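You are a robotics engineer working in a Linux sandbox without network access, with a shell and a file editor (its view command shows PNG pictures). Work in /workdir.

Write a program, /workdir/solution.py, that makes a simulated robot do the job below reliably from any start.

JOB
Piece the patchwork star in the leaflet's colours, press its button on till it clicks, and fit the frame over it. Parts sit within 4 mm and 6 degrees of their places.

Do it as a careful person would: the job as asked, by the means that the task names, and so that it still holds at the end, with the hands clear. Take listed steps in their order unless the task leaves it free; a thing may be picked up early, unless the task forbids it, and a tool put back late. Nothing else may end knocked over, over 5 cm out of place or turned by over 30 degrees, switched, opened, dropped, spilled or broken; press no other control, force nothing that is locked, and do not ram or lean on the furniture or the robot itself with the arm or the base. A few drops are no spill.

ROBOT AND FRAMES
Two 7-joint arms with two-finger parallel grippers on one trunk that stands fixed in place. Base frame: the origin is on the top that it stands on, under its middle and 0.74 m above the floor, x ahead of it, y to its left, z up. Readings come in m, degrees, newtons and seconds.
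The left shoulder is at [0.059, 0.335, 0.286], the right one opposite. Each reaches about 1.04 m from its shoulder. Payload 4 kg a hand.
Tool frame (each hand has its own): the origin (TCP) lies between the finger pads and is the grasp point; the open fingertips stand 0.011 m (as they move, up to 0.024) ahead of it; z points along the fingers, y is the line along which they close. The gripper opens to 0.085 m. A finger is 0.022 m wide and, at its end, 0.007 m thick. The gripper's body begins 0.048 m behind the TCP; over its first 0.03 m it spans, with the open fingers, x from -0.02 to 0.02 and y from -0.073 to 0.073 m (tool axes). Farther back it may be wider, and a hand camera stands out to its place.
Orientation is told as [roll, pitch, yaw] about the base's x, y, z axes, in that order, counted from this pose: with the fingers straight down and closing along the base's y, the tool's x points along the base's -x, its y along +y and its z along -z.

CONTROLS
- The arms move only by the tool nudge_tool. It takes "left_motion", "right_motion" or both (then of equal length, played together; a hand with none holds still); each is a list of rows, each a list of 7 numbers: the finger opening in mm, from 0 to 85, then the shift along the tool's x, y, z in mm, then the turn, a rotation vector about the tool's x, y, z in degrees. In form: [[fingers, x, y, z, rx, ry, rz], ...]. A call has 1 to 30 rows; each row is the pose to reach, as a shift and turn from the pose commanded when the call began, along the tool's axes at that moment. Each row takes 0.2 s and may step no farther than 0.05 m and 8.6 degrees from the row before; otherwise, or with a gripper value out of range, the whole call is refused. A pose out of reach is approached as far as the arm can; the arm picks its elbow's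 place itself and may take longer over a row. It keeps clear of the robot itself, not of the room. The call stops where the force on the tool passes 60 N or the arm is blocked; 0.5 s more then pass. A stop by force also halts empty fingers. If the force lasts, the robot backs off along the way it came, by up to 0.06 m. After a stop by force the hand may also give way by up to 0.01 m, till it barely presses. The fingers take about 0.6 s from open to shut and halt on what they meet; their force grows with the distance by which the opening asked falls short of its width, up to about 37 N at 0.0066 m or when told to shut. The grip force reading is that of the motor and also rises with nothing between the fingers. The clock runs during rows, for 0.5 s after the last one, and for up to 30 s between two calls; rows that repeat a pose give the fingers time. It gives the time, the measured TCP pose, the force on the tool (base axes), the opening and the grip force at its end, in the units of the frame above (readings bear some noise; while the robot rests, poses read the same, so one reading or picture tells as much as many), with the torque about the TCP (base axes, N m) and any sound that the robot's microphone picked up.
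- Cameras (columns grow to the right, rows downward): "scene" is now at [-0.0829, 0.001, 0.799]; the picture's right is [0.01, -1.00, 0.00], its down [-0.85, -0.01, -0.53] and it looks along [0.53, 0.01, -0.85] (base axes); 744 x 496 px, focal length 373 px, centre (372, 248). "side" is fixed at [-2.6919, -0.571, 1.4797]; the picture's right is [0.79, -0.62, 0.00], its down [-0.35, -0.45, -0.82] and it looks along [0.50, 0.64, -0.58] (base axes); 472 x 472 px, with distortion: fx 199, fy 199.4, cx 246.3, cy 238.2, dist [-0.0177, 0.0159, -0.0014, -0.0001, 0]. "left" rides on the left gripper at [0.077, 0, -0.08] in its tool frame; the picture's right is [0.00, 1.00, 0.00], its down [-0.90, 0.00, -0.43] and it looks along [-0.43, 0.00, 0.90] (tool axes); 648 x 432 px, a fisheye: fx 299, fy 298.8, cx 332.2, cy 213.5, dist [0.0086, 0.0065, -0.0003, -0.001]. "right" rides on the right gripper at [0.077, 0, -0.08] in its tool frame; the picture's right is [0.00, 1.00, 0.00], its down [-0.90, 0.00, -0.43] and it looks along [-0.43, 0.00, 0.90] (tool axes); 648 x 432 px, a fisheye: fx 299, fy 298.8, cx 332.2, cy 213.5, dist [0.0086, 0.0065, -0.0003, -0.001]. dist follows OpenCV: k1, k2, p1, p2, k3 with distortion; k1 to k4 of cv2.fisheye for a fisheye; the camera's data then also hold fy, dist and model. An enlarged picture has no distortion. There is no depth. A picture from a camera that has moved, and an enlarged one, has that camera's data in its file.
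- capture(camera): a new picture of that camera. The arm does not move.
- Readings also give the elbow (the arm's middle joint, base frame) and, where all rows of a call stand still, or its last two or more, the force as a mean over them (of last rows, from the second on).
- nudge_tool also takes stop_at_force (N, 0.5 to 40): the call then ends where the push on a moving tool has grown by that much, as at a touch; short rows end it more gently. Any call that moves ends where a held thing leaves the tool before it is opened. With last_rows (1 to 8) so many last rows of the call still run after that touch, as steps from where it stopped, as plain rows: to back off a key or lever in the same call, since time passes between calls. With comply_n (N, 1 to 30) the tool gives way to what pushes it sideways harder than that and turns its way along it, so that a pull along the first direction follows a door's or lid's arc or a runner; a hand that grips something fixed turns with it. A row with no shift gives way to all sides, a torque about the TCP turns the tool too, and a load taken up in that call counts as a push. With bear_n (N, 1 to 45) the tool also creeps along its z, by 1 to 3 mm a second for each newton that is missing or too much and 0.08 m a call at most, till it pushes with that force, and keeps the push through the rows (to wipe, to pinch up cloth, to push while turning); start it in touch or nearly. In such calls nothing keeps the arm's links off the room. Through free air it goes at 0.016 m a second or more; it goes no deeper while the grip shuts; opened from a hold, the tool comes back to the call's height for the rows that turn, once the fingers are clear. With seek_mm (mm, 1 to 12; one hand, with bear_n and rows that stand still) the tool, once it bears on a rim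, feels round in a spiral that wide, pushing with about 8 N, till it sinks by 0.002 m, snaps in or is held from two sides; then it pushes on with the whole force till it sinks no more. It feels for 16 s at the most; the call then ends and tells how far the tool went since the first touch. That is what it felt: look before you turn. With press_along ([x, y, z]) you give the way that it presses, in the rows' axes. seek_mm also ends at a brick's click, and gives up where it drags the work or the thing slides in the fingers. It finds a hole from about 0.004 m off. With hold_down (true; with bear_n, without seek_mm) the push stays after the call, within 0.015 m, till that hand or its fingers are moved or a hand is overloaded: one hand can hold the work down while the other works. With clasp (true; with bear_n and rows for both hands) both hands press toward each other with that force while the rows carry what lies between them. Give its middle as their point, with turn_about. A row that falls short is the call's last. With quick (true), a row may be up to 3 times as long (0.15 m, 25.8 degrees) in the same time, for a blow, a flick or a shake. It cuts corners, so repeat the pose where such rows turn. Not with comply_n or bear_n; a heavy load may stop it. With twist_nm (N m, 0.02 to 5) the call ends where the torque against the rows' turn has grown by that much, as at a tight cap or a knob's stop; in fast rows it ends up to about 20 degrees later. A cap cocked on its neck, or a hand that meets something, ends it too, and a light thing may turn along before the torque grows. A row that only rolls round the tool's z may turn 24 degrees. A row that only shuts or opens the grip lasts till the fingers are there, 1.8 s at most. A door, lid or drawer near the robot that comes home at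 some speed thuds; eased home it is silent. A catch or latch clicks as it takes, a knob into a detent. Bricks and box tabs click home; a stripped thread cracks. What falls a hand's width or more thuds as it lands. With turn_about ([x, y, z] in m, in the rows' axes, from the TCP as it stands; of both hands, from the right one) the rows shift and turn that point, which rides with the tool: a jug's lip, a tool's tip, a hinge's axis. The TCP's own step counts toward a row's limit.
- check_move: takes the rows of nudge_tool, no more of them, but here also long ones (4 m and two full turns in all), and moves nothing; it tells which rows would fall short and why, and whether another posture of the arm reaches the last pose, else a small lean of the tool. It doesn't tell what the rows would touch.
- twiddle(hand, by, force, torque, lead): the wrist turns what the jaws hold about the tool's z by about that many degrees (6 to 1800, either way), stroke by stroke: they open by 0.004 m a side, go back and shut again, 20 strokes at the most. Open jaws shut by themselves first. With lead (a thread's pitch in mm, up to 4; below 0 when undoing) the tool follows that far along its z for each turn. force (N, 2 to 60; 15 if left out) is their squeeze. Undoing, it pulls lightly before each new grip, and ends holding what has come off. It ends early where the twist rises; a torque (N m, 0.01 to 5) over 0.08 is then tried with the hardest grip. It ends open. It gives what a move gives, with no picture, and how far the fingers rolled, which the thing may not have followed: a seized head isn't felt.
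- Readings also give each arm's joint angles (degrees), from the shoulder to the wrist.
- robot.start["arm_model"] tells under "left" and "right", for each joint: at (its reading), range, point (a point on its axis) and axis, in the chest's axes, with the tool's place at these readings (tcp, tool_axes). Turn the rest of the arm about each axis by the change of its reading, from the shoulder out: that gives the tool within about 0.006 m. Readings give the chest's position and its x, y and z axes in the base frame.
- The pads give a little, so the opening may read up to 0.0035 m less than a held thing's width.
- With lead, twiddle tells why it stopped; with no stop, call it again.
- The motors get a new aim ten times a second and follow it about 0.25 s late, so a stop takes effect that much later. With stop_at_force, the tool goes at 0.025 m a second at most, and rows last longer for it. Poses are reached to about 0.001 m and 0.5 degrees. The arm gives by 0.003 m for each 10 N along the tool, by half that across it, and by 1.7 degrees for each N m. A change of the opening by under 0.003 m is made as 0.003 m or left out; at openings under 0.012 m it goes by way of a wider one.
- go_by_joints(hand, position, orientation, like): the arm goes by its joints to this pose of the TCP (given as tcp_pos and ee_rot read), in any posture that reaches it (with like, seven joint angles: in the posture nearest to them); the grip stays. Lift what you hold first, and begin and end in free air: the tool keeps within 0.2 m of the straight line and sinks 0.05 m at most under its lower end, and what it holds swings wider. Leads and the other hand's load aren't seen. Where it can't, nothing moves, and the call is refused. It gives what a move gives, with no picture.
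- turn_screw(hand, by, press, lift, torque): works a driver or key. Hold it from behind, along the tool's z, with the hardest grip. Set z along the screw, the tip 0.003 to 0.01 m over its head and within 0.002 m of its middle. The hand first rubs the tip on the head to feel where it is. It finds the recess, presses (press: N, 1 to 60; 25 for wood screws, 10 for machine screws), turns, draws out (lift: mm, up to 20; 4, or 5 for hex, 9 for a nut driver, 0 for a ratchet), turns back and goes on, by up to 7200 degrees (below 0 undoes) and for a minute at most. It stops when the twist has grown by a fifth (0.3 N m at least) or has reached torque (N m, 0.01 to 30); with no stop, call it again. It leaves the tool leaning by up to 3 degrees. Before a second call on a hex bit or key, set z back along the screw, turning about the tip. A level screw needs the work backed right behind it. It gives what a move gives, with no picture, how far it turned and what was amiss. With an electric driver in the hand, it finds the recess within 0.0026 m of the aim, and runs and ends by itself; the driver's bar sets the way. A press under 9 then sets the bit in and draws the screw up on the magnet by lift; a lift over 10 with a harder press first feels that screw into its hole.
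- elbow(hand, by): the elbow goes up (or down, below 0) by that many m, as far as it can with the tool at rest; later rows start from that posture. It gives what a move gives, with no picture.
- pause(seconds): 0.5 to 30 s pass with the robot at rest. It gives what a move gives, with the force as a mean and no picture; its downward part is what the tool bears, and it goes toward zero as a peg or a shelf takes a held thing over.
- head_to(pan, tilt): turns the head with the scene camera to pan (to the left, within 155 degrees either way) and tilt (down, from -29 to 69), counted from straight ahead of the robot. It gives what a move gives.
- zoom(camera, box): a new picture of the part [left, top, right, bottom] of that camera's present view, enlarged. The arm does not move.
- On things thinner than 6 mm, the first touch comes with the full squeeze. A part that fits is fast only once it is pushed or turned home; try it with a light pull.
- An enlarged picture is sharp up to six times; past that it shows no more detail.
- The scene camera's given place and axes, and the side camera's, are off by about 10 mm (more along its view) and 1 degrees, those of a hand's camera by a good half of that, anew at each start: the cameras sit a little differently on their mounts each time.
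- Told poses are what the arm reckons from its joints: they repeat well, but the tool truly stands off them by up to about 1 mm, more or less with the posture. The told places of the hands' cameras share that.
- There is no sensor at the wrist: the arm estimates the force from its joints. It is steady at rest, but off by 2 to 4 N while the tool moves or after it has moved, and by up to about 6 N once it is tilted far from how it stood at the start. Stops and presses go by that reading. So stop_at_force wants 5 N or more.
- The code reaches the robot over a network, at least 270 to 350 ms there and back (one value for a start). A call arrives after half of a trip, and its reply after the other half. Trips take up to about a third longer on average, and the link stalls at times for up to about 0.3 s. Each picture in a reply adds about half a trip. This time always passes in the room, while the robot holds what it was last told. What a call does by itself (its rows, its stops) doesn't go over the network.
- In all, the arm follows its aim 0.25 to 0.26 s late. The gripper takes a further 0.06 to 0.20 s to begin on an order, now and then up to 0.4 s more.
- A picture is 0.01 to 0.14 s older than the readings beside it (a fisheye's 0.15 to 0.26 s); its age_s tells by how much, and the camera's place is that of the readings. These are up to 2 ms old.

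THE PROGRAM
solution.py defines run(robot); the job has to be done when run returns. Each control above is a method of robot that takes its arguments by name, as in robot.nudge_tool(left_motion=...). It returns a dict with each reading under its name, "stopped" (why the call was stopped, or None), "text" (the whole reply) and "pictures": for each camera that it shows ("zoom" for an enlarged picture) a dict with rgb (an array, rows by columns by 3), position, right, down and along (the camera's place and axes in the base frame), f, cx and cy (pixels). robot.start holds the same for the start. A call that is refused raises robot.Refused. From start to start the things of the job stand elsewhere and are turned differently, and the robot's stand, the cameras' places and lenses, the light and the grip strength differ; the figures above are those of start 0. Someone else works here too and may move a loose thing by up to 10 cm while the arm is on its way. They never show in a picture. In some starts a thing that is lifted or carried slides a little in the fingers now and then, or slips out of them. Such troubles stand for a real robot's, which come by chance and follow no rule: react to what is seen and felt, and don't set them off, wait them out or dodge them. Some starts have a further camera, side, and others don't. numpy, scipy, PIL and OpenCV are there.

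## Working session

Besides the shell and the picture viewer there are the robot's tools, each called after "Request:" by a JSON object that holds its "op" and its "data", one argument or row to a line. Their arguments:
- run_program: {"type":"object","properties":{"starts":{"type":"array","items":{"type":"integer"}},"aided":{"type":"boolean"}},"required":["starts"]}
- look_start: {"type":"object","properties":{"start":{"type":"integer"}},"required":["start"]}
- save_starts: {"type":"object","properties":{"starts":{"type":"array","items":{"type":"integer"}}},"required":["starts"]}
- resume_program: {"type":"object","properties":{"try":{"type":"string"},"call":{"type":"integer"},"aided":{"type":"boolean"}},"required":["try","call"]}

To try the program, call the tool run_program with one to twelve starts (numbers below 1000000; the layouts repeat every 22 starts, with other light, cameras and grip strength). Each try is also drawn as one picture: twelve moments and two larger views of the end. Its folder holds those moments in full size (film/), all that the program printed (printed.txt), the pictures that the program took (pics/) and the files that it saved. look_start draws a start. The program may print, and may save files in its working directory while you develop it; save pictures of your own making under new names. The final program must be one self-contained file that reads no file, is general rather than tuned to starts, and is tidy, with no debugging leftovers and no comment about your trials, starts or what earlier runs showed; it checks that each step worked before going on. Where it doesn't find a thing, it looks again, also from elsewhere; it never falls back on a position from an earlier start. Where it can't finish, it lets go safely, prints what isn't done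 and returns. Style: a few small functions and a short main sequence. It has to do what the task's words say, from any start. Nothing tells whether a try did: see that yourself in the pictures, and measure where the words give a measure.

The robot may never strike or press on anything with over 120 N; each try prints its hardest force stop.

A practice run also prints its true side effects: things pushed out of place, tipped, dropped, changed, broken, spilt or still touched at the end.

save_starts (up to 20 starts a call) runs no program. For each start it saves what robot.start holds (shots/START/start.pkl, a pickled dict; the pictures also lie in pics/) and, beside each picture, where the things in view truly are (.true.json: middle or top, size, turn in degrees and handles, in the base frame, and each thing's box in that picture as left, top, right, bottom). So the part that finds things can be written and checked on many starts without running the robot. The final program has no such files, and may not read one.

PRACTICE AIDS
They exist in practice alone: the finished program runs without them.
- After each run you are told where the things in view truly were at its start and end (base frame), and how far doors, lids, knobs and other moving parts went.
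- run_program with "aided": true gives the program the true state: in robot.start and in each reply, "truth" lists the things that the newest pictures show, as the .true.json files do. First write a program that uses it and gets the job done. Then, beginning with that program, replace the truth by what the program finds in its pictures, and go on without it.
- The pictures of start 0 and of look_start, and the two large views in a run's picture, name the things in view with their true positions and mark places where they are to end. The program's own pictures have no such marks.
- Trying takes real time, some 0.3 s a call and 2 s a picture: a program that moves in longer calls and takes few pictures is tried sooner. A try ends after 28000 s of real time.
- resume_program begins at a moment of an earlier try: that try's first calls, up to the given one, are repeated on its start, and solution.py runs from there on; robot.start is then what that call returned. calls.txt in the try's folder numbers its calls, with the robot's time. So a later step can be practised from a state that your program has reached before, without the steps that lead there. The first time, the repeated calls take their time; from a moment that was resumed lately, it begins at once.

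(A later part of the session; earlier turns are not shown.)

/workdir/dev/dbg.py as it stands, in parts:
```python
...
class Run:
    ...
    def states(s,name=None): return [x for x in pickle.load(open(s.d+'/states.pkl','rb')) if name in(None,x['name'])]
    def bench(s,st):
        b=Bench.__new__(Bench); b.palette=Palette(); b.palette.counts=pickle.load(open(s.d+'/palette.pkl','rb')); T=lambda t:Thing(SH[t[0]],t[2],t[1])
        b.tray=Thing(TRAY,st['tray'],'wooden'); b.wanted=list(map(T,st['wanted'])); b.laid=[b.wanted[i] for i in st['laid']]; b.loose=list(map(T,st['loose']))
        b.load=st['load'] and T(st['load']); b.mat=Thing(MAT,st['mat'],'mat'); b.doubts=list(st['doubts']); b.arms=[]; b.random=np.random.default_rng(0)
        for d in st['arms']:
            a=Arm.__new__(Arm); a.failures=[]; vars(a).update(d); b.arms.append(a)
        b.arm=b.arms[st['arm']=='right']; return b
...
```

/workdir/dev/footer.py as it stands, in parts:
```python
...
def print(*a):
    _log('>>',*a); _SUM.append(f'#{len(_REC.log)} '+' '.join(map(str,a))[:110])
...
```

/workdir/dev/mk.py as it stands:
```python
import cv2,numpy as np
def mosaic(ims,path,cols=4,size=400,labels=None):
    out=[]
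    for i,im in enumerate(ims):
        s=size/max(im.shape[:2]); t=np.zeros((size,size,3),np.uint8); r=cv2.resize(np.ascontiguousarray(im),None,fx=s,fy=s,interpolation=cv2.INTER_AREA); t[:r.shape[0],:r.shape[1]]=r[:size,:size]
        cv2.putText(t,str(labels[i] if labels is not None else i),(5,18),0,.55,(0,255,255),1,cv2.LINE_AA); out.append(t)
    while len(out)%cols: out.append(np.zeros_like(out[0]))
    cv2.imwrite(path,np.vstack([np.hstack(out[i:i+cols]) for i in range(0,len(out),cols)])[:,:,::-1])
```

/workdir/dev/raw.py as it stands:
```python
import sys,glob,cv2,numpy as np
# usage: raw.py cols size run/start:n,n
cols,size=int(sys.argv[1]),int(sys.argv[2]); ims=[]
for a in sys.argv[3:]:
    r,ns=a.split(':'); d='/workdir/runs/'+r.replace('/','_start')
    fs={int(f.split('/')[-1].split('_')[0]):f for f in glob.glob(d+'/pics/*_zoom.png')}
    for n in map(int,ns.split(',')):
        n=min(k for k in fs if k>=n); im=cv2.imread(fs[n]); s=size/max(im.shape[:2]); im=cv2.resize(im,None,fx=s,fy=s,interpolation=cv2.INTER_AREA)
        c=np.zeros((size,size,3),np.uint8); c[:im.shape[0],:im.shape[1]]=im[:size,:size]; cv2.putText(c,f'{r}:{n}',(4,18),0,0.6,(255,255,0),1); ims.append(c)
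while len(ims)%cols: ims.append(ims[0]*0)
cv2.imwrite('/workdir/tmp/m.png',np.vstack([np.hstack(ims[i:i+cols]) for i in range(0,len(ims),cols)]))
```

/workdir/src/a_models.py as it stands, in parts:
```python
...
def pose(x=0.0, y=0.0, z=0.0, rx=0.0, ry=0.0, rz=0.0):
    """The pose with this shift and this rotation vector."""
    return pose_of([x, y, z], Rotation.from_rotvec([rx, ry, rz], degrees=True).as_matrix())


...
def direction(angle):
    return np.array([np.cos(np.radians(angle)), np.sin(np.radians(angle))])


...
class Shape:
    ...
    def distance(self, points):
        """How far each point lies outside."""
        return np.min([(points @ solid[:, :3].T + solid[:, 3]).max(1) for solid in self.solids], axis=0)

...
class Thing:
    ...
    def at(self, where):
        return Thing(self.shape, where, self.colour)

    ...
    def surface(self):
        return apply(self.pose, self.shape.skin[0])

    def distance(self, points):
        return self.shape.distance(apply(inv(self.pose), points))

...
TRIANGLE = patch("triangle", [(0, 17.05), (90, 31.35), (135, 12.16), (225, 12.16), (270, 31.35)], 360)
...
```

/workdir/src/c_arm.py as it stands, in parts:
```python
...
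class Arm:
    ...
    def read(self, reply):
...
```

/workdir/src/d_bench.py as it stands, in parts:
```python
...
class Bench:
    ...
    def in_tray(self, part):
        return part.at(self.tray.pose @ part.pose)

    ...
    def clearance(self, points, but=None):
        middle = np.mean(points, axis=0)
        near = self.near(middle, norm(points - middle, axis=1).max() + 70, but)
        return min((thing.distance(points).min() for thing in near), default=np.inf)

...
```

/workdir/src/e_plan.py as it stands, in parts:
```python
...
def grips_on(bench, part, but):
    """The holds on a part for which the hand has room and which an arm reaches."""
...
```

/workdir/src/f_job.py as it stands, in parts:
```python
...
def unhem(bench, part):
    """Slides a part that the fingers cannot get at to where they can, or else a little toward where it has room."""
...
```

View /workdir/tmp/m.png

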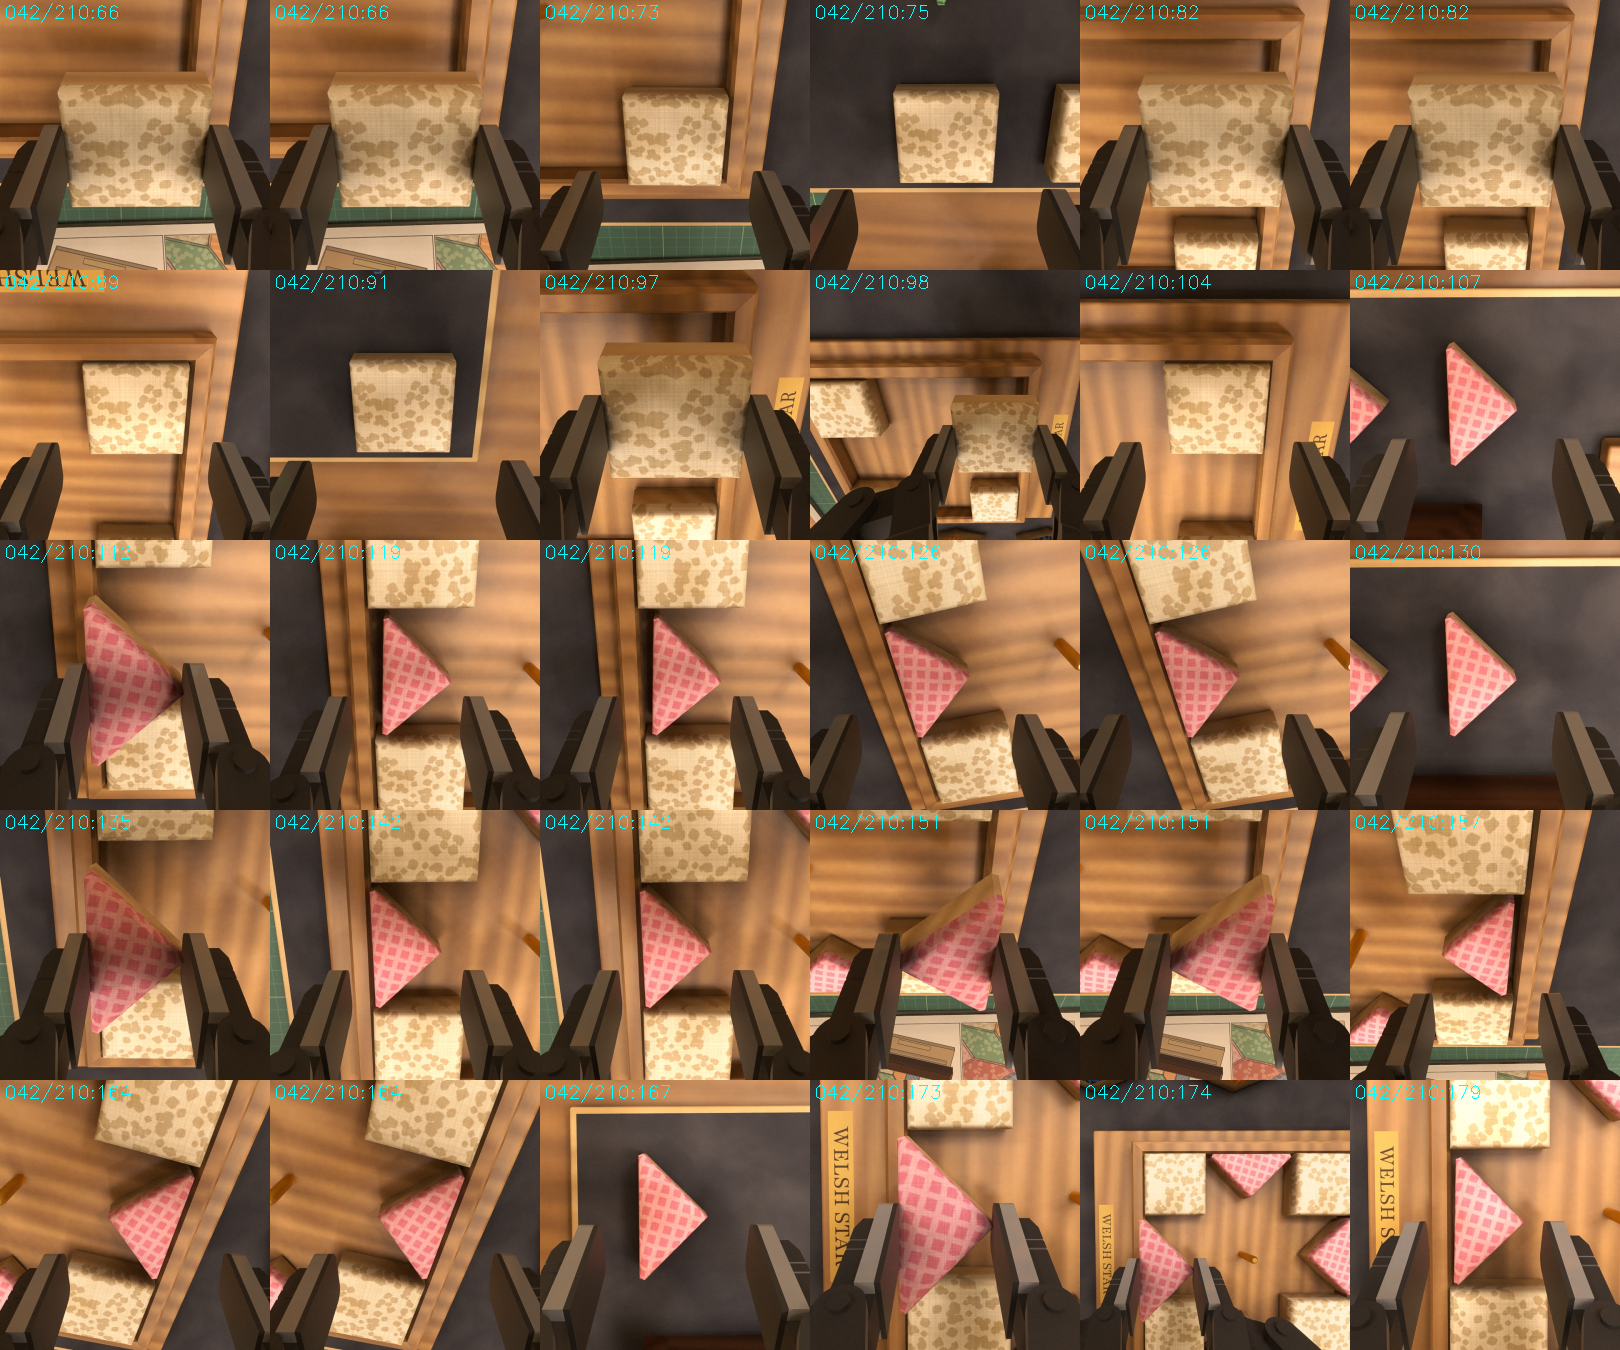

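```bash
cd /workdir && N=$(ls runs/042_start210/pics | grep zoom.png | cut -d_ -f1 | sed 's/^0*//' | awk '$1>=225 && $1<=520'); echo $N; ./py raw.py 8 200 042/210:$(echo "$N" | awk 'NR%2==1' | paste -sd,)
```

```text
230 232 245 247 249 251 254 256 259 261 263 266 272 275 277 279 280 287 290 292 294 295 302 305 307 309 310 317 320 322 324 325 332 335 337 339 340 347 350 352 354 355 362 365 367 369 370 376 380 382 384 385 393 395 398 400 402 404 407 409 411 414 420 423 425 427 428 435 438 440 442 443 450 453 456 458 459 465 468 470 472 473 501 503 505 507 509 512 515 517 519
```

View /workdir/tmp/m.png

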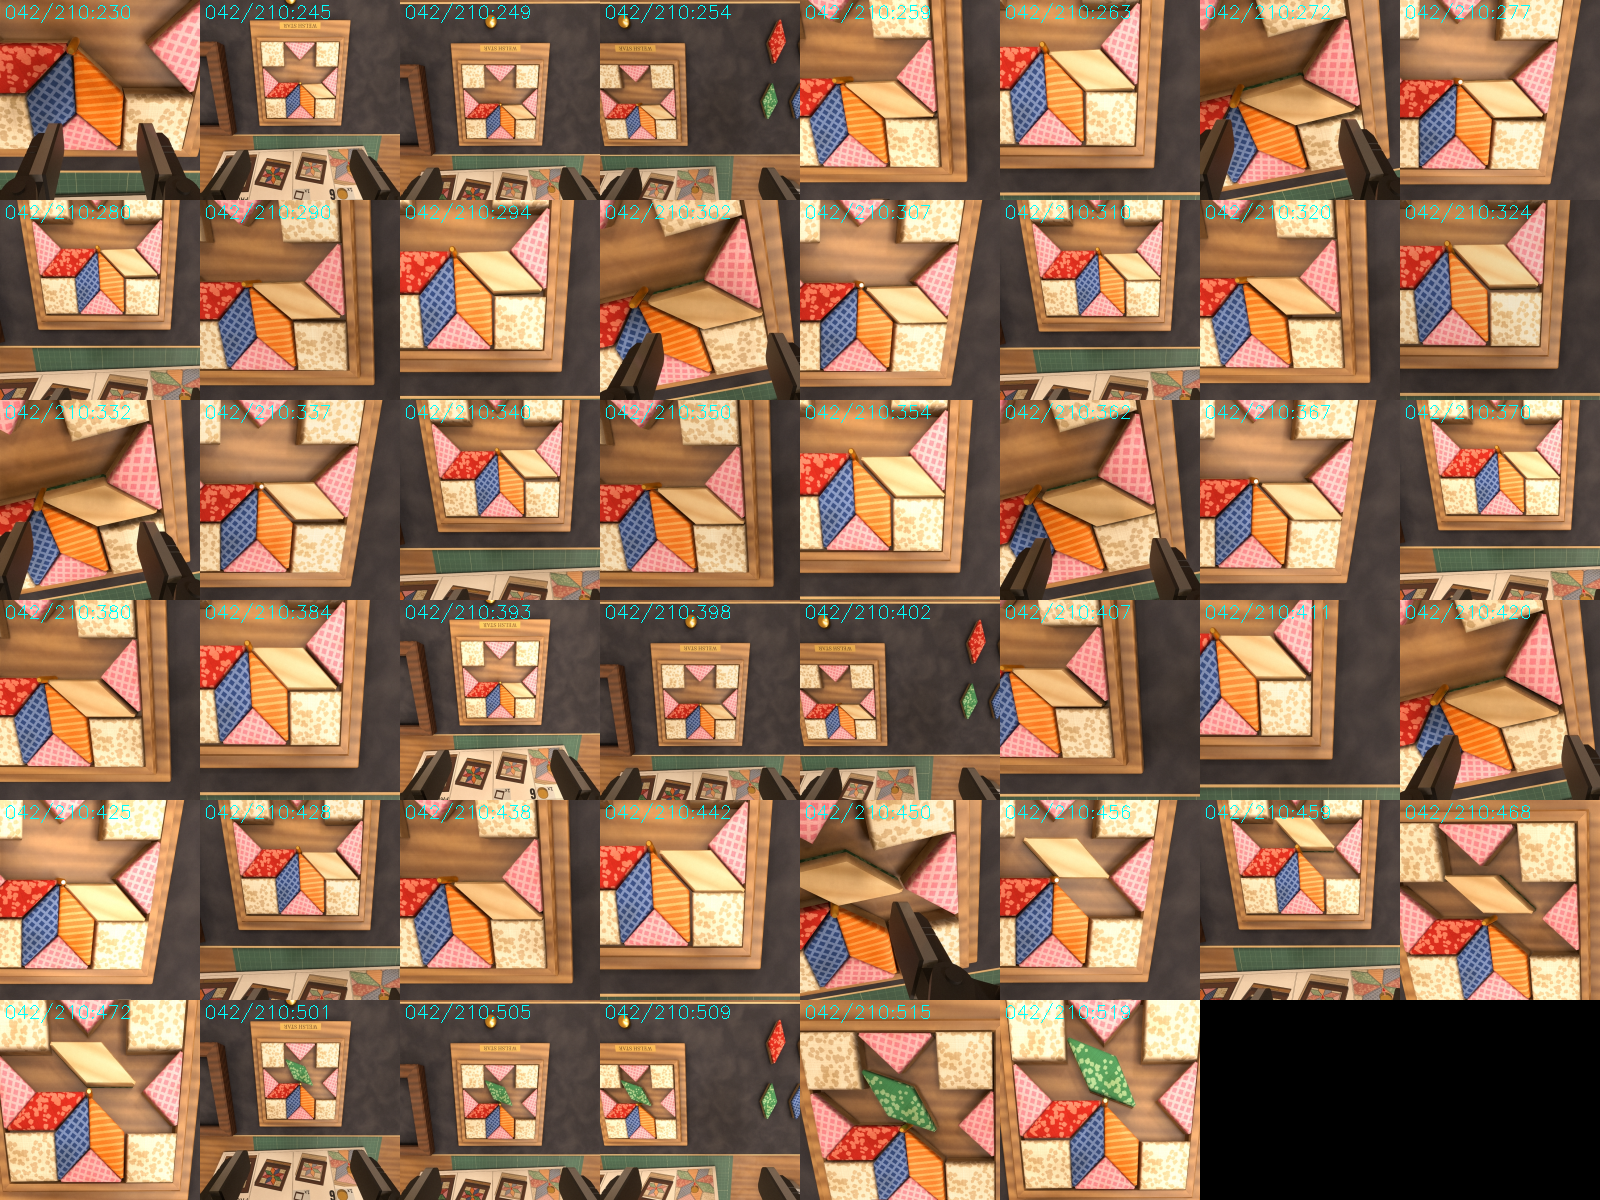

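```bash
cd /workdir; grep -n '^def \|^class ' src/e_plan.py src/f_job.py; python3 - <<'E'
import re
for f,names in (('src/f_job.py',['slide','unhem','bring','install']),('src/e_plan.py',['freer','roomier','unhem'])):
    t=open(f).read()
    for m in re.finditer(r'^def (\w+)\(.*?(?=^def |\Z)',t,re.S|re.M):
        if m.group(1) in names: print(m.group(0))
E
```

```text
src/e_plan.py:16:class Grip:
src/e_plan.py:24:def over(bench, tool):
src/e_plan.py:33:def backed(tool, distance):
src/e_plan.py:39:def drawn_off(tool):
src/e_plan.py:44:def has_room(bench, tool, gaps, but=None):
src/e_plan.py:51:def headroom(bench, tool, width, but=None):
src/e_plan.py:57:def holds_on(part):
src/e_plan.py:71:def grips_on(bench, part, but):
src/e_plan.py:83:def free_spots(bench, part):
src/e_plan.py:96:def resting_poses(bench, part, hold, spots):
src/e_plan.py:104:def best_move(bench, part, options):
src/e_plan.py:123:def move_aside(bench, part, grips):
src/e_plan.py:129:def plan(bench, part, goals):
src/f_job.py:5:def pick(bench, part, grip):
src/f_job.py:17:def haul(bench, *goals, **options):
src/f_job.py:26:def carry(bench, goal):
src/f_job.py:35:def lower(bench, goal):
src/f_job.py:44:def release(bench):
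src/f_job.py:54:def spare_place(bench):
src/f_job.py:63:def turn_over(bench):
src/f_job.py:82:def put_down(bench, goal):
src/f_job.py:101:def fingers_on(bench, part):
src/f_job.py:120:def slide(bench, part, goal):
src/f_job.py:132:def unhem(bench, part):
src/f_job.py:151:def bring(bench, part, goals):
src/f_job.py:169:def press(bench, button):
src/f_job.py:182:def install(bench, place):
src/f_job.py:208:def check_patches(bench):
src/f_job.py:225:def let_go(bench):
src/f_job.py:237:def piece_together(bench):
src/f_job.py:250:def run(robot):
def slide(bench, part, goal):
    """Slides a part to the goal under the fingertips, and sees where it has got to."""
    start = fingers_on(bench, part)
    end = goal @ inv(part.pose) @ start
    bench.arm.move(raised(start, -3), raised(end, -3), stride=2)
    bench.arm.go(over(bench, end))
    bench.arm.go(opening=60)
    measure(bench, part)
    if apart(part.pose, bench.tray.pose) < 100:
        measure_tray(bench)



def unhem(bench, part):
    """Slides a part that the fingers cannot get at to where they can, or else a little toward where it has room."""
    def shifted(distance, angle):
        return part.at(pose(*distance * direction(angle)) @ part.pose)

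    def room(distance, angle):
        return bench.clearance(shifted(distance, angle).surface()[::2] + [0, 0, 3], part)

    if part.shape is FRAME:
        raise Trouble(f"the fingers cannot get at the {part}")
    for distance, angle in product((10, 20, 35, 60, 90), range(0, 360, 15)):
        free = all(room(reach, angle) > -1 for reach in range(5, distance + 1, 5))
        if free and any(grips_on(bench, shifted(distance, angle), part)):
            return slide(bench, part, shifted(distance, angle).pose)
    angle = max(range(0, 360, 15), key=lambda angle: room(12, angle) + bench.doubt(part.middle) * bench.random.normal(0, 2))
    bench.doubts.append(part.middle)
    slide(bench, part, shifted(12, angle).pose)



def bring(bench, part, goals):
    """Takes a loose part to one of the goals, or on its way there."""
    for look in range(4):
        move = plan(bench, part, goals)
        if not move:
            return unhem(bench, part)
        grip, goal = move
        hover = over(bench, backed(part.pose @ grip.tool, 20))
        if look and apart(hover, grip.arm.aim) < 10 and norm(turn_of(inv(hover) @ grip.arm.aim)) < 12:
            pick(bench, part, grip)
            return put_down(bench, turn_over(bench) if goal is None else goal)
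        bench.use(grip.arm)
        grip.arm.go(hover, opening=grip.opening)
        if tilt_of(part.pose) < 1:
            measure(bench, part)
    raise Trouble(f"the {part} does not lie still")



def install(bench, place):
    """Works on the nearest fitting part till it sits in the place."""
    nudges = 0
    for _ in range(8):
        there = bench.in_tray(place)
        part = min((part for part in bench.loose if part.colour == place.colour),
                   key=lambda part: (part.middle[2] < bench.level + 13, apart(part.pose, there.pose)))
        strays = [other for other in bench.loose if other is not part and other.distance(there.surface()).min() < -2]
        misfit, flat = part.misfit(there), np.ptp(np.r_[part.outline(), there.outline()][:, 2]) < 2
        slidable = 22 if flat and nudges < 2 else 12
        if strays:
            bring(bench, strays[0], [])
        elif misfit > (slidable if place.colour in FABRICS else 7):
            bring(bench, part, there.alike())
        elif place.colour in FABRICS and misfit > (2 if nudges < 2 else TOLERANCE):
            slide(bench, part, min(there.alike(), key=lambda goal: norm(goal - part.pose)))
            nudges += 1
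        else:
            if place.shape is BUTTON:
                part.pose = there.pose
                press(bench, part)
            bench.loose.remove(part)
            return bench.laid.append(place)
    raise Trouble(f"the {place} will not sit in its place")
```

```bash
cd /workdir && sed -n 99,120p src/f_job.py; sed -n 40,82p src/e_plan.py; grep -n -A8 'def doubt\|def clearance' src/d_bench.py; cat dev/res.py; sed -n 258,282p runs/042_start210/calls.txt | tr '\n' ';'; sed -n 232,246p runs/042_start210/calls.txt | tr '\n' ';'
```

```text
def fingers_on(bench, part):
    """Brings an arm's shut fingers over the part, and tells the tool pose at which they touch its top."""
    def cost(option):
        arm, tool = option
        return arm.wariness(tool), arm is not bench.arm, tilt_of(tool) < 170, abs(arm.winding(tool) - arm.wound())

    top = part.middle + [0, 0, 100 - 100 * part.meets(part.middle + [0, 0, 100], [part.middle])[0]]
    tools = [tool_pose(top, yaw, lean) @ pose(z=-fingertip(0)) for yaw in range(0, 360, 30) for lean in (0, 24, -24)]
    options = [(arm, tool) for arm, tool in product(bench.arms, tools)
               if arm.strain(tool) < 0.97 and has_room(bench, raised(tool, 4), [0], part)]
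    if not options:
        raise Trouble(f"the fingers cannot get at the {part}")
    arm, tool = min(options, key=cost)
    bench.use(arm)
    arm.go(over(bench, tool), opening=0)
    arm.go(raised(tool, 8))
    return tool


def slide(bench, part, goal):
    """A tool pose that leans far, drawn back on the level: thus the upper finger lays a tipped part down."""
    return pose(*-40 * tool[:2, 2]) @ tool if tilt_of(tool) < 140 else tool


def has_room(bench, tool, gaps, but=None):
    """Whether the hand keeps off the mat, the things on it and what stands behind it."""
    hand = apply(tool, np.vstack([hand_points(gap) for gap in gaps]))
    _, behind, above = apply(inv(bench.tray.pose), hand).T
    return above.min() > 1 - TRAY_FLOOR and (behind - above).max() < 185 and bench.clearance(hand, but) > 0.7


def headroom(bench, tool, width, but=None):
    """How far above the tool pose the fingers first have room to open."""
    lifts = np.arange(0.5, 14, 0.5)
    return next((lift for lift in lifts if has_room(bench, raised(tool, lift), (width, width + 8), but)), np.inf)


def holds_on(part):
    """Tool poses, in the part's frame, that hold it by its sides or faces from above: (pose, width, cost)."""
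    shape, upright = part.shape, tilt_of(part.pose) < 20
    lines = [(line, SIDES[shape][0], DEPTHS[shape]) for line in SIDES[shape][1]]
    lines += [(pose(z=shape.height / 2, rx=turn), shape.height, (4, -3, -10)) for turn in (90, -90)]
    for (line, width, depths), lean in product(lines, range(-176, 180, 8)):
        ahead, aside, down = (part.pose @ line @ tool_pose([0, 0, 0], 0, lean))[2, :3]
        if down < (-0.84 if upright else -0.45) and abs(aside) < 0.72:
            for rank, depth in enumerate(depths):
                tool = line @ tool_pose([0, 0, 0], 0, lean) @ pose(z=depth - fingertip(width))
                if not 50 < tilt_of(tool) < 80:
                    yield tool, width, 0.3 * (rank + abs(ahead)) + max(0, -0.5 * ahead) + 0.7 * norm(tool[:2, 2])


def grips_on(bench, part, but):
    """The holds on a part for which the hand has room and which an arm reaches."""
    for hold, width, cost in holds_on(part):
        tool = part.pose @ hold
        margin = next((margin for margin in (16, 6) if has_room(bench, tool, (width, width + margin), but)), None)
        for arm in bench.arms if margin else []:
            strain = max(arm.strain(tool), arm.strain(raised(tool, 50)), 0.8)
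            extra = abs(arm.winding(tool) - arm.wound()) / 3000 + 0.3 * (arm is not bench.arm) + 0.15 * (margin < 16)
            if strain < 1:
                yield Grip(arm, hold, width, width + margin, cost + strain + extra + arm.wariness(tool))


39:    def clearance(self, points, but=None):
40-        middle = np.mean(points, axis=0)
41-        near = self.near(middle, norm(points - middle, axis=1).max() + 70, but)
42-        return min((thing.distance(points).min() for thing in near), default=np.inf)
43-
44:    def doubt(self, point):
45-        return sum(norm(point[:2] - other[:2]) < 20 for other in self.doubts)
46-
47-    def viewpoint(self, arm, point, distance, turns=(90, 270)):
48-        """An easy tool pose from which the camera looks down on the point, and how awkward it is."""
49-        options = []
50-        for turn, slant in product(turns, (0, 12, -12, 24, -24, 36)):
51-            tool = tool_pose(point, heading(self.tray.pose[:3, 0]) + turn, slant) @ pose(z=-distance) @ inv(SIGHT)
52-            roll = abs(arm.winding(tool) - arm.wound())
# usage: ./py res.py 020/1 call  -> dev/xr.py restores the Bench as known at the last state up to that call
from dbg import *
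import base64
r=Run(sys.argv[1].replace('/','_start')); st=[s for s in r.states() if s['n']<=int(sys.argv[2])][-1]
print(st['n'],st['name'],len(st['laid']),st['load'] and st['load'][:2], [(s['n'],s['name']) for s in r.states() if s['name'] in('let_go','survey')])
open('/workdir/dev/xr.py','w').write(f'''

import pickle as _pk, base64 as _b64
_ST = _pk.loads(_b64.b64decode({base64.b64encode(pickle.dumps(st))!r}))
_Bench0 = Bench
class Bench(_Bench0):
    def __init__(b, robot):
        _Bench0.__init__(b, robot); st = _ST
        SH = {{s.name: s for s in (SQUARE, TRIANGLE, DIAMOND, BUTTON, FRAME)}}; T = lambda t: Thing(SH[t[0]], t[2], t[1])
        b.tray = Thing(TRAY, st['tray'], 'wooden'); b.wanted = list(map(T, st['wanted'])); b.laid = [b.wanted[i] for i in st['laid']]
        b.loose = list(map(T, st['loose'])); b.mat = Thing(MAT, st['mat'], 'mat'); b.arm = b.arms[st['arm'] == 'right']
        for a, d in zip(b.arms, st['arms']): a.mount, a.calibrated = d['mount'], d['calibrated']
''')
258 504.4 s nudge_tool;259 505.6 s nudge_tool;260 509.4 s nudge_tool;261 510.7 s nudge_tool;262 512.5 s nudge_tool;263 512.8 s zoom;264 514.8 s nudge_tool;265 516.5 s nudge_tool;266 516.8 s zoom;267 518.9 s nudge_tool;268 519.2 s zoom;269 521.0 s nudge_tool;270 521.4 s zoom;271 528.9 s zoom;272 531.9 s nudge_tool;273 533.1 s nudge_tool;274 536.7 s nudge_tool;275 538.0 s nudge_tool;276 539.8 s nudge_tool;277 540.2 s zoom;278 542.3 s nudge_tool;279 543.9 s nudge_tool;280 544.2 s zoom;281 546.3 s nudge_tool;282 546.6 s zoom;232 454.0 s nudge_tool;233 455.3 s nudge_tool;234 457.1 s nudge_tool;235 457.6 s zoom;236 459.7 s nudge_tool;237 461.3 s nudge_tool;238 461.6 s zoom;239 463.8 s nudge_tool;240 464.1 s zoom;241 465.9 s nudge_tool;242 466.3 s zoom;243 473.8 s zoom;244 476.8 s nudge_tool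;245 478.0 s nudge_tool;246 481.5 s nudge_tool;
```

```bash
cd /workdir && cat dev/t20.py; sed -n 1,60p dev/dbg.py
```

```text
from dbg import *
import dbg
r=Run('030_start52')
for st in r.states('unhem')[:4]:
    b=r.bench(st); part=next(p for p in b.loose if np.allclose(p.pose,st['args'][0][2])); there=b.in_tray(b.missing()[0])
    dbg.slide=lambda bench,part,goal:print('   slide',(goal-part.pose)[:2,3],'place is at',(there.middle-part.middle))
    print(st['n'],part,part.middle,tilt_of(part.pose)); t0=time.time(); unhem(b,part); print(time.time()-t0)
import sys,json,glob,pickle,time,os,re
sys.path.insert(0,'/workdir/dev')
from mk import mosaic
for _f in sorted(glob.glob('/workdir/src/[a-z]_*.py')): exec(compile(open(_f).read(),_f,'exec'))
_View=View
def View(p,c=np.eye(4)): return _View(p,told_pose(p)@c,[])
np.set_printoptions(suppress=True,precision=2,linewidth=170)
def v6(T): return np.r_[T[:3,3],turn_of(T)]
def overlay(view,things,others=(),im=None,col=(0,255,0)):
    im=np.uint8(view.rgb).copy() if im is None else im
    for t in things:
        for e in view.project(apply(t.pose,visible_edges(view,t,[o for o in others if o is not t]))):
            a,b=e[0]*.7+e[1]*.3,e[0]*.3+e[1]*.7
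            cv2.line(im,tuple(np.int32(a*16).tolist()),tuple(np.int32(b*16).tolist()),col,1,cv2.LINE_AA,4)
    return im
SH={s.name:s for s in (SQUARE,TRIANGLE,DIAMOND,BUTTON,FRAME,TRAY,MAT)}; SH['whole']=TRAY
class Run:
    def __init__(s,name):
        s.d=glob.glob(f'/workdir/runs/{name}')[0]; s.name=s.d.split('/')[-1]
        s.start,L,s.fits=pickle.load(open(s.d+'/log.pkl','rb')); s.L=[None]+L
        fs=sorted((f for f in glob.glob(s.d+'/pics/*.png') if '/000_' not in f),key=lambda f:int(f.split('/')[-1].split('_')[0]))
        ns=[n for n in range(1,len(s.L)) for _ in s.L[n][2]['pictures']]; s.files=dict(zip(ns,fs[len(fs)-len(ns):]))
    def view(s,n):
        p=dict(next(iter(s.L[n][2]['pictures'].values()))); p['rgb']=cv2.imread(s.files[n])[:,:,::-1]
        fs=[f for f in s.fits if s.L[f['n']][1].get('camera')==s.L[n][1]['camera']]
        if not fs: return View(p)
        f=min(fs,key=lambda f:abs(f['n']-n)+1000*(f['n']<n)); q=dict(next(iter(s.L[f['n']][2]['pictures'].values()))); q['rgb']=p['rgb']
        return View(p,inv(View(q).pose)@f['view'])
    def gap(s,n):
        side=s.L[n][1]['camera']
        return next((1000*s.L[k][2][side+'_finger_gap'] for k in range(n,0,-1) if side+'_finger_gap' in s.L[k][2]),85.2)
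    def thing(s,t,n): return Thing(fingers(s.gap(n)) if t[0]=='fingers' else SH[t[0]],t[2],t[1])
    def case(s,f): return s.view(f['n']),s.thing(f['thing'],f['n']),[s.thing(o,f['n']) for o in f['others']]
    def shot(s,n):
        fs=[f for f in s.fits if f['n']==n]
        if not fs: return np.uint8(s.view(n).rgb)
        im=None
        for nm in {f['thing'][:2] for f in fs}:
            f=max((f for f in fs if f['thing'][:2]==nm),key=lambda f:f['s']); v,t,o=s.case(f); im=overlay(v,[t.at(f['T'])],o,im)
        return im
    def states(s,name=None): return [x for x in pickle.load(open(s.d+'/states.pkl','rb')) if name in(None,x['name'])]
    def bench(s,st):
        b=Bench.__new__(Bench); b.palette=Palette(); b.palette.counts=pickle.load(open(s.d+'/palette.pkl','rb')); T=lambda t:Thing(SH[t[0]],t[2],t[1])
        b.tray=Thing(TRAY,st['tray'],'wooden'); b.wanted=list(map(T,st['wanted'])); b.laid=[b.wanted[i] for i in st['laid']]; b.loose=list(map(T,st['loose']))
        b.load=st['load'] and T(st['load']); b.mat=Thing(MAT,st['mat'],'mat'); b.doubts=list(st['doubts']); b.arms=[]; b.random=np.random.default_rng(0)
        for d in st['arms']:
            a=Arm.__new__(Arm); a.failures=[]; vars(a).update(d); b.arms.append(a)
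        b.arm=b.arms[st['arm']=='right']; return b
    def fview(s,n,b):
        p=dict(s.L[n][2]['pictures']['zoom']); p['rgb']=cv2.imread(s.files[n])[:,:,::-1]; m=b.arms[s.L[n][1]['camera']=='right'].mount
        side=s.L[n][1]['camera']; xyz=next(1000*np.array(s.L[k][2][side+'_tcp_pos']) for k in range(n-1,0,-1) if side+'_motion' in s.L[k][1])
        v=_View(p,pose_of(xyz,(told_pose(p)@inv(MOUNT))[:3,:3])@m); v.fingers=[Thing(fingers(s.gap(n)),v.pose@inv(m),'hand')]; return v
def runs(pat): return [Run(d.split('/')[-1]) for d in sorted(glob.glob('/workdir/runs/'+pat)) if os.path.exists(d+'/log.pkl')]
```

```bash
cd /workdir && cat > dev/t30.py <<'E'
from dbg import *
import dbg
r=Run('041_start158'); st=[s for s in r.states() if len(s['laid'])==11][0]
rng=np.random.default_rng(1)
for k in (11,9,13,5,1):
  for t in range(3):
    b=r.bench(st); b.laid=b.wanted[:k]; there=b.in_tray(b.wanted[k])
    flip=pose(z=20,ry=180)
    if there.shape is TRIANGLE and there.at(there.pose@flip).distance(there.surface()).max()>4: flip=pose(z=20,rx=180)
    part=there.at(pose(*rng.normal(0,.5,2))@there.pose@flip); b.loose.append(part)
    dbg.slide=lambda bench,part,goal:print('   slide (tray axes)',(inv(b.tray.pose)@goal-inv(b.tray.pose)@part.pose)[:2,3])
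    print(k,part,b.wanted[k].middle,'grips',len(list(grips_on(b,part,part)))); t0=time.time(); unhem(b,part)
    if t==0: print([ (a,round(min(b.clearance(part.at(pose(*d*direction(a))@part.pose).surface()[::2]+[0,0,3],part) for d in (5,10)),1)) for a in range(0,360,15)],time.time()-t0)
E
./py t30.py 2>&1 | sed 's/np.float64//g'
```

```text
11 green diamond [-42.68  17.68  10.  ] grips 0
   slide (tray axes) [ 8.51 -8.46]
[(0, (-2.8)), (15, (-2.2)), (30, (-4.6)), (45, (-6.7)), (60, (-8.3)), (75, (-9.2)), (90, (-9.6)), (105, (-9.3)), (120, (-9.1)), (135, (-9.4)), (150, (-9.1)), (165, (-8.1)), (180, (-6.5)), (195, (-4.4)), (210, (-4.3)), (225, (-5.9)), (240, (-7.5)), (255, (-8.5)), (270, (-8.7)), (285, (-8.5)), (300, (-7.4)), (315, (-5.9)), (330, (-3.8)), (345, (-1.9))] 0.17294049263000488
11 green diamond [-42.68  17.68  10.  ] grips 0
   slide (tray axes) [ 8.51 -8.46]
11 green diamond [-42.68  17.68  10.  ] grips 0
   slide (tray axes) [ 8.51 -8.46]
9 blue diamond [17.68 42.68 10.  ] grips 0
   slide (tray axes) [-8.46 -8.51]
[(0, (-8.9)), (15, (-8.6)), (30, (-8.9)), (45, (-9.3)), (60, (-8.9)), (75, (-7.9)), (90, (-6.3)), (105, (-4.4)), (120, (-4.5)), (135, (-6.6)), (150, (-8.2)), (165, (-9.1)), (180, (-8.7)), (195, (-8.7)), (210, (-8.1)), (225, (-6.5)), (240, (-4.5)), (255, (-2.0)), (270, (-2.5)), (285, (-2.6)), (300, (-4.0)), (315, (-6.0)), (330, (-7.6)), (345, (-8.6))] 0.12996816635131836
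9 blue diamond [17.68 42.68 10.  ] grips 0
   slide (tray axes) [-8.46 -8.51]
9 blue diamond [17.68 42.68 10.  ] grips 0
   slide (tray axes) [-8.46 -8.51]
13 blue diamond [-17.68 -42.68  10.  ] grips 0
   slide (tray axes) [10.37  6.03]
[(0, (-8.7)), (15, (-8.5)), (30, (-7.5)), (45, (-5.9)), (60, (-3.8)), (75, (-1.9)), (90, (-2.5)), (105, (-2.2)), (120, (-4.6)), (135, (-6.7)), (150, (-8.2)), (165, (-9.2)), (180, (-9.6)), (195, (-9.2)), (210, (-9.2)), (225, (-9.6)), (240, (-9.2)), (255, (-8.2)), (270, (-6.6)), (285, (-4.6)), (300, (-4.1)), (315, (-5.9)), (330, (-7.5)), (345, (-8.5))] 0.17535090446472168
13 blue diamond [-17.68 -42.68  10.  ] grips 0
   slide (tray axes) [10.37  6.03]
13 blue diamond [-17.68 -42.68  10.  ] grips 0
   slide (tray axes) [8.46 8.51]
5 pink triangle [ 0.   67.75 10.  ] grips 0
   slide (tray axes) [-2.56 -9.67]
[(0, (-2.4)), (15, (-4.0)), (30, (-3.2)), (45, (-3.5)), (60, (-1.9)), (75, (-4.1)), (90, (-3.7)), (105, (-3.4)), (120, (-4.1)), (135, (-4.4)), (150, (-4.1)), (165, (-3.4)), (180, (-3.8)), (195, (-4.0)), (210, (-2.0)), (225, (-2.3)), (240, (-2.5)), (255, (-3.5)), (270, (-1.9)), (285, (0.2)), (300, (2.1)), (315, (2.8)), (330, (2.1)), (345, (-0.3))] 0.10784196853637695
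5 pink triangle [ 0.   67.75 10.  ] grips 0
   slide (tray axes) [-2.56 -9.67]
5 pink triangle [ 0.   67.75 10.  ] grips 0
   slide (tray axes) [-2.56 -9.67]
1 cream square [-60.3  60.3  10. ] grips 0
   slide (tray axes) [ 7.09 -7.05]
[(0, (2.9)), (15, (3.0)), (30, (2.0)), (45, (0.7)), (60, (-1.9)), (75, (-4.3)), (90, (-3.3)), (105, (-4.4)), (120, (-4.3)), (135, (-4.3)), (150, (-4.1)), (165, (-4.4)), (180, (-4.2)), (195, (-4.3)), (210, (-3.8)), (225, (-3.7)), (240, (-4.0)), (255, (-4.4)), (270, (-4.1)), (285, (-3.8)), (300, (-3.2)), (315, (-0.6)), (330, (0.7)), (345, (1.9))] 0.031945228576660156
1 cream square [-60.3  60.3  10. ] grips 0
   slide (tray axes) [ 7.09 -7.05]
1 cream square [-60.3  60.3  10. ] grips 0
   slide (tray axes) [ 7.09 -7.05]
```

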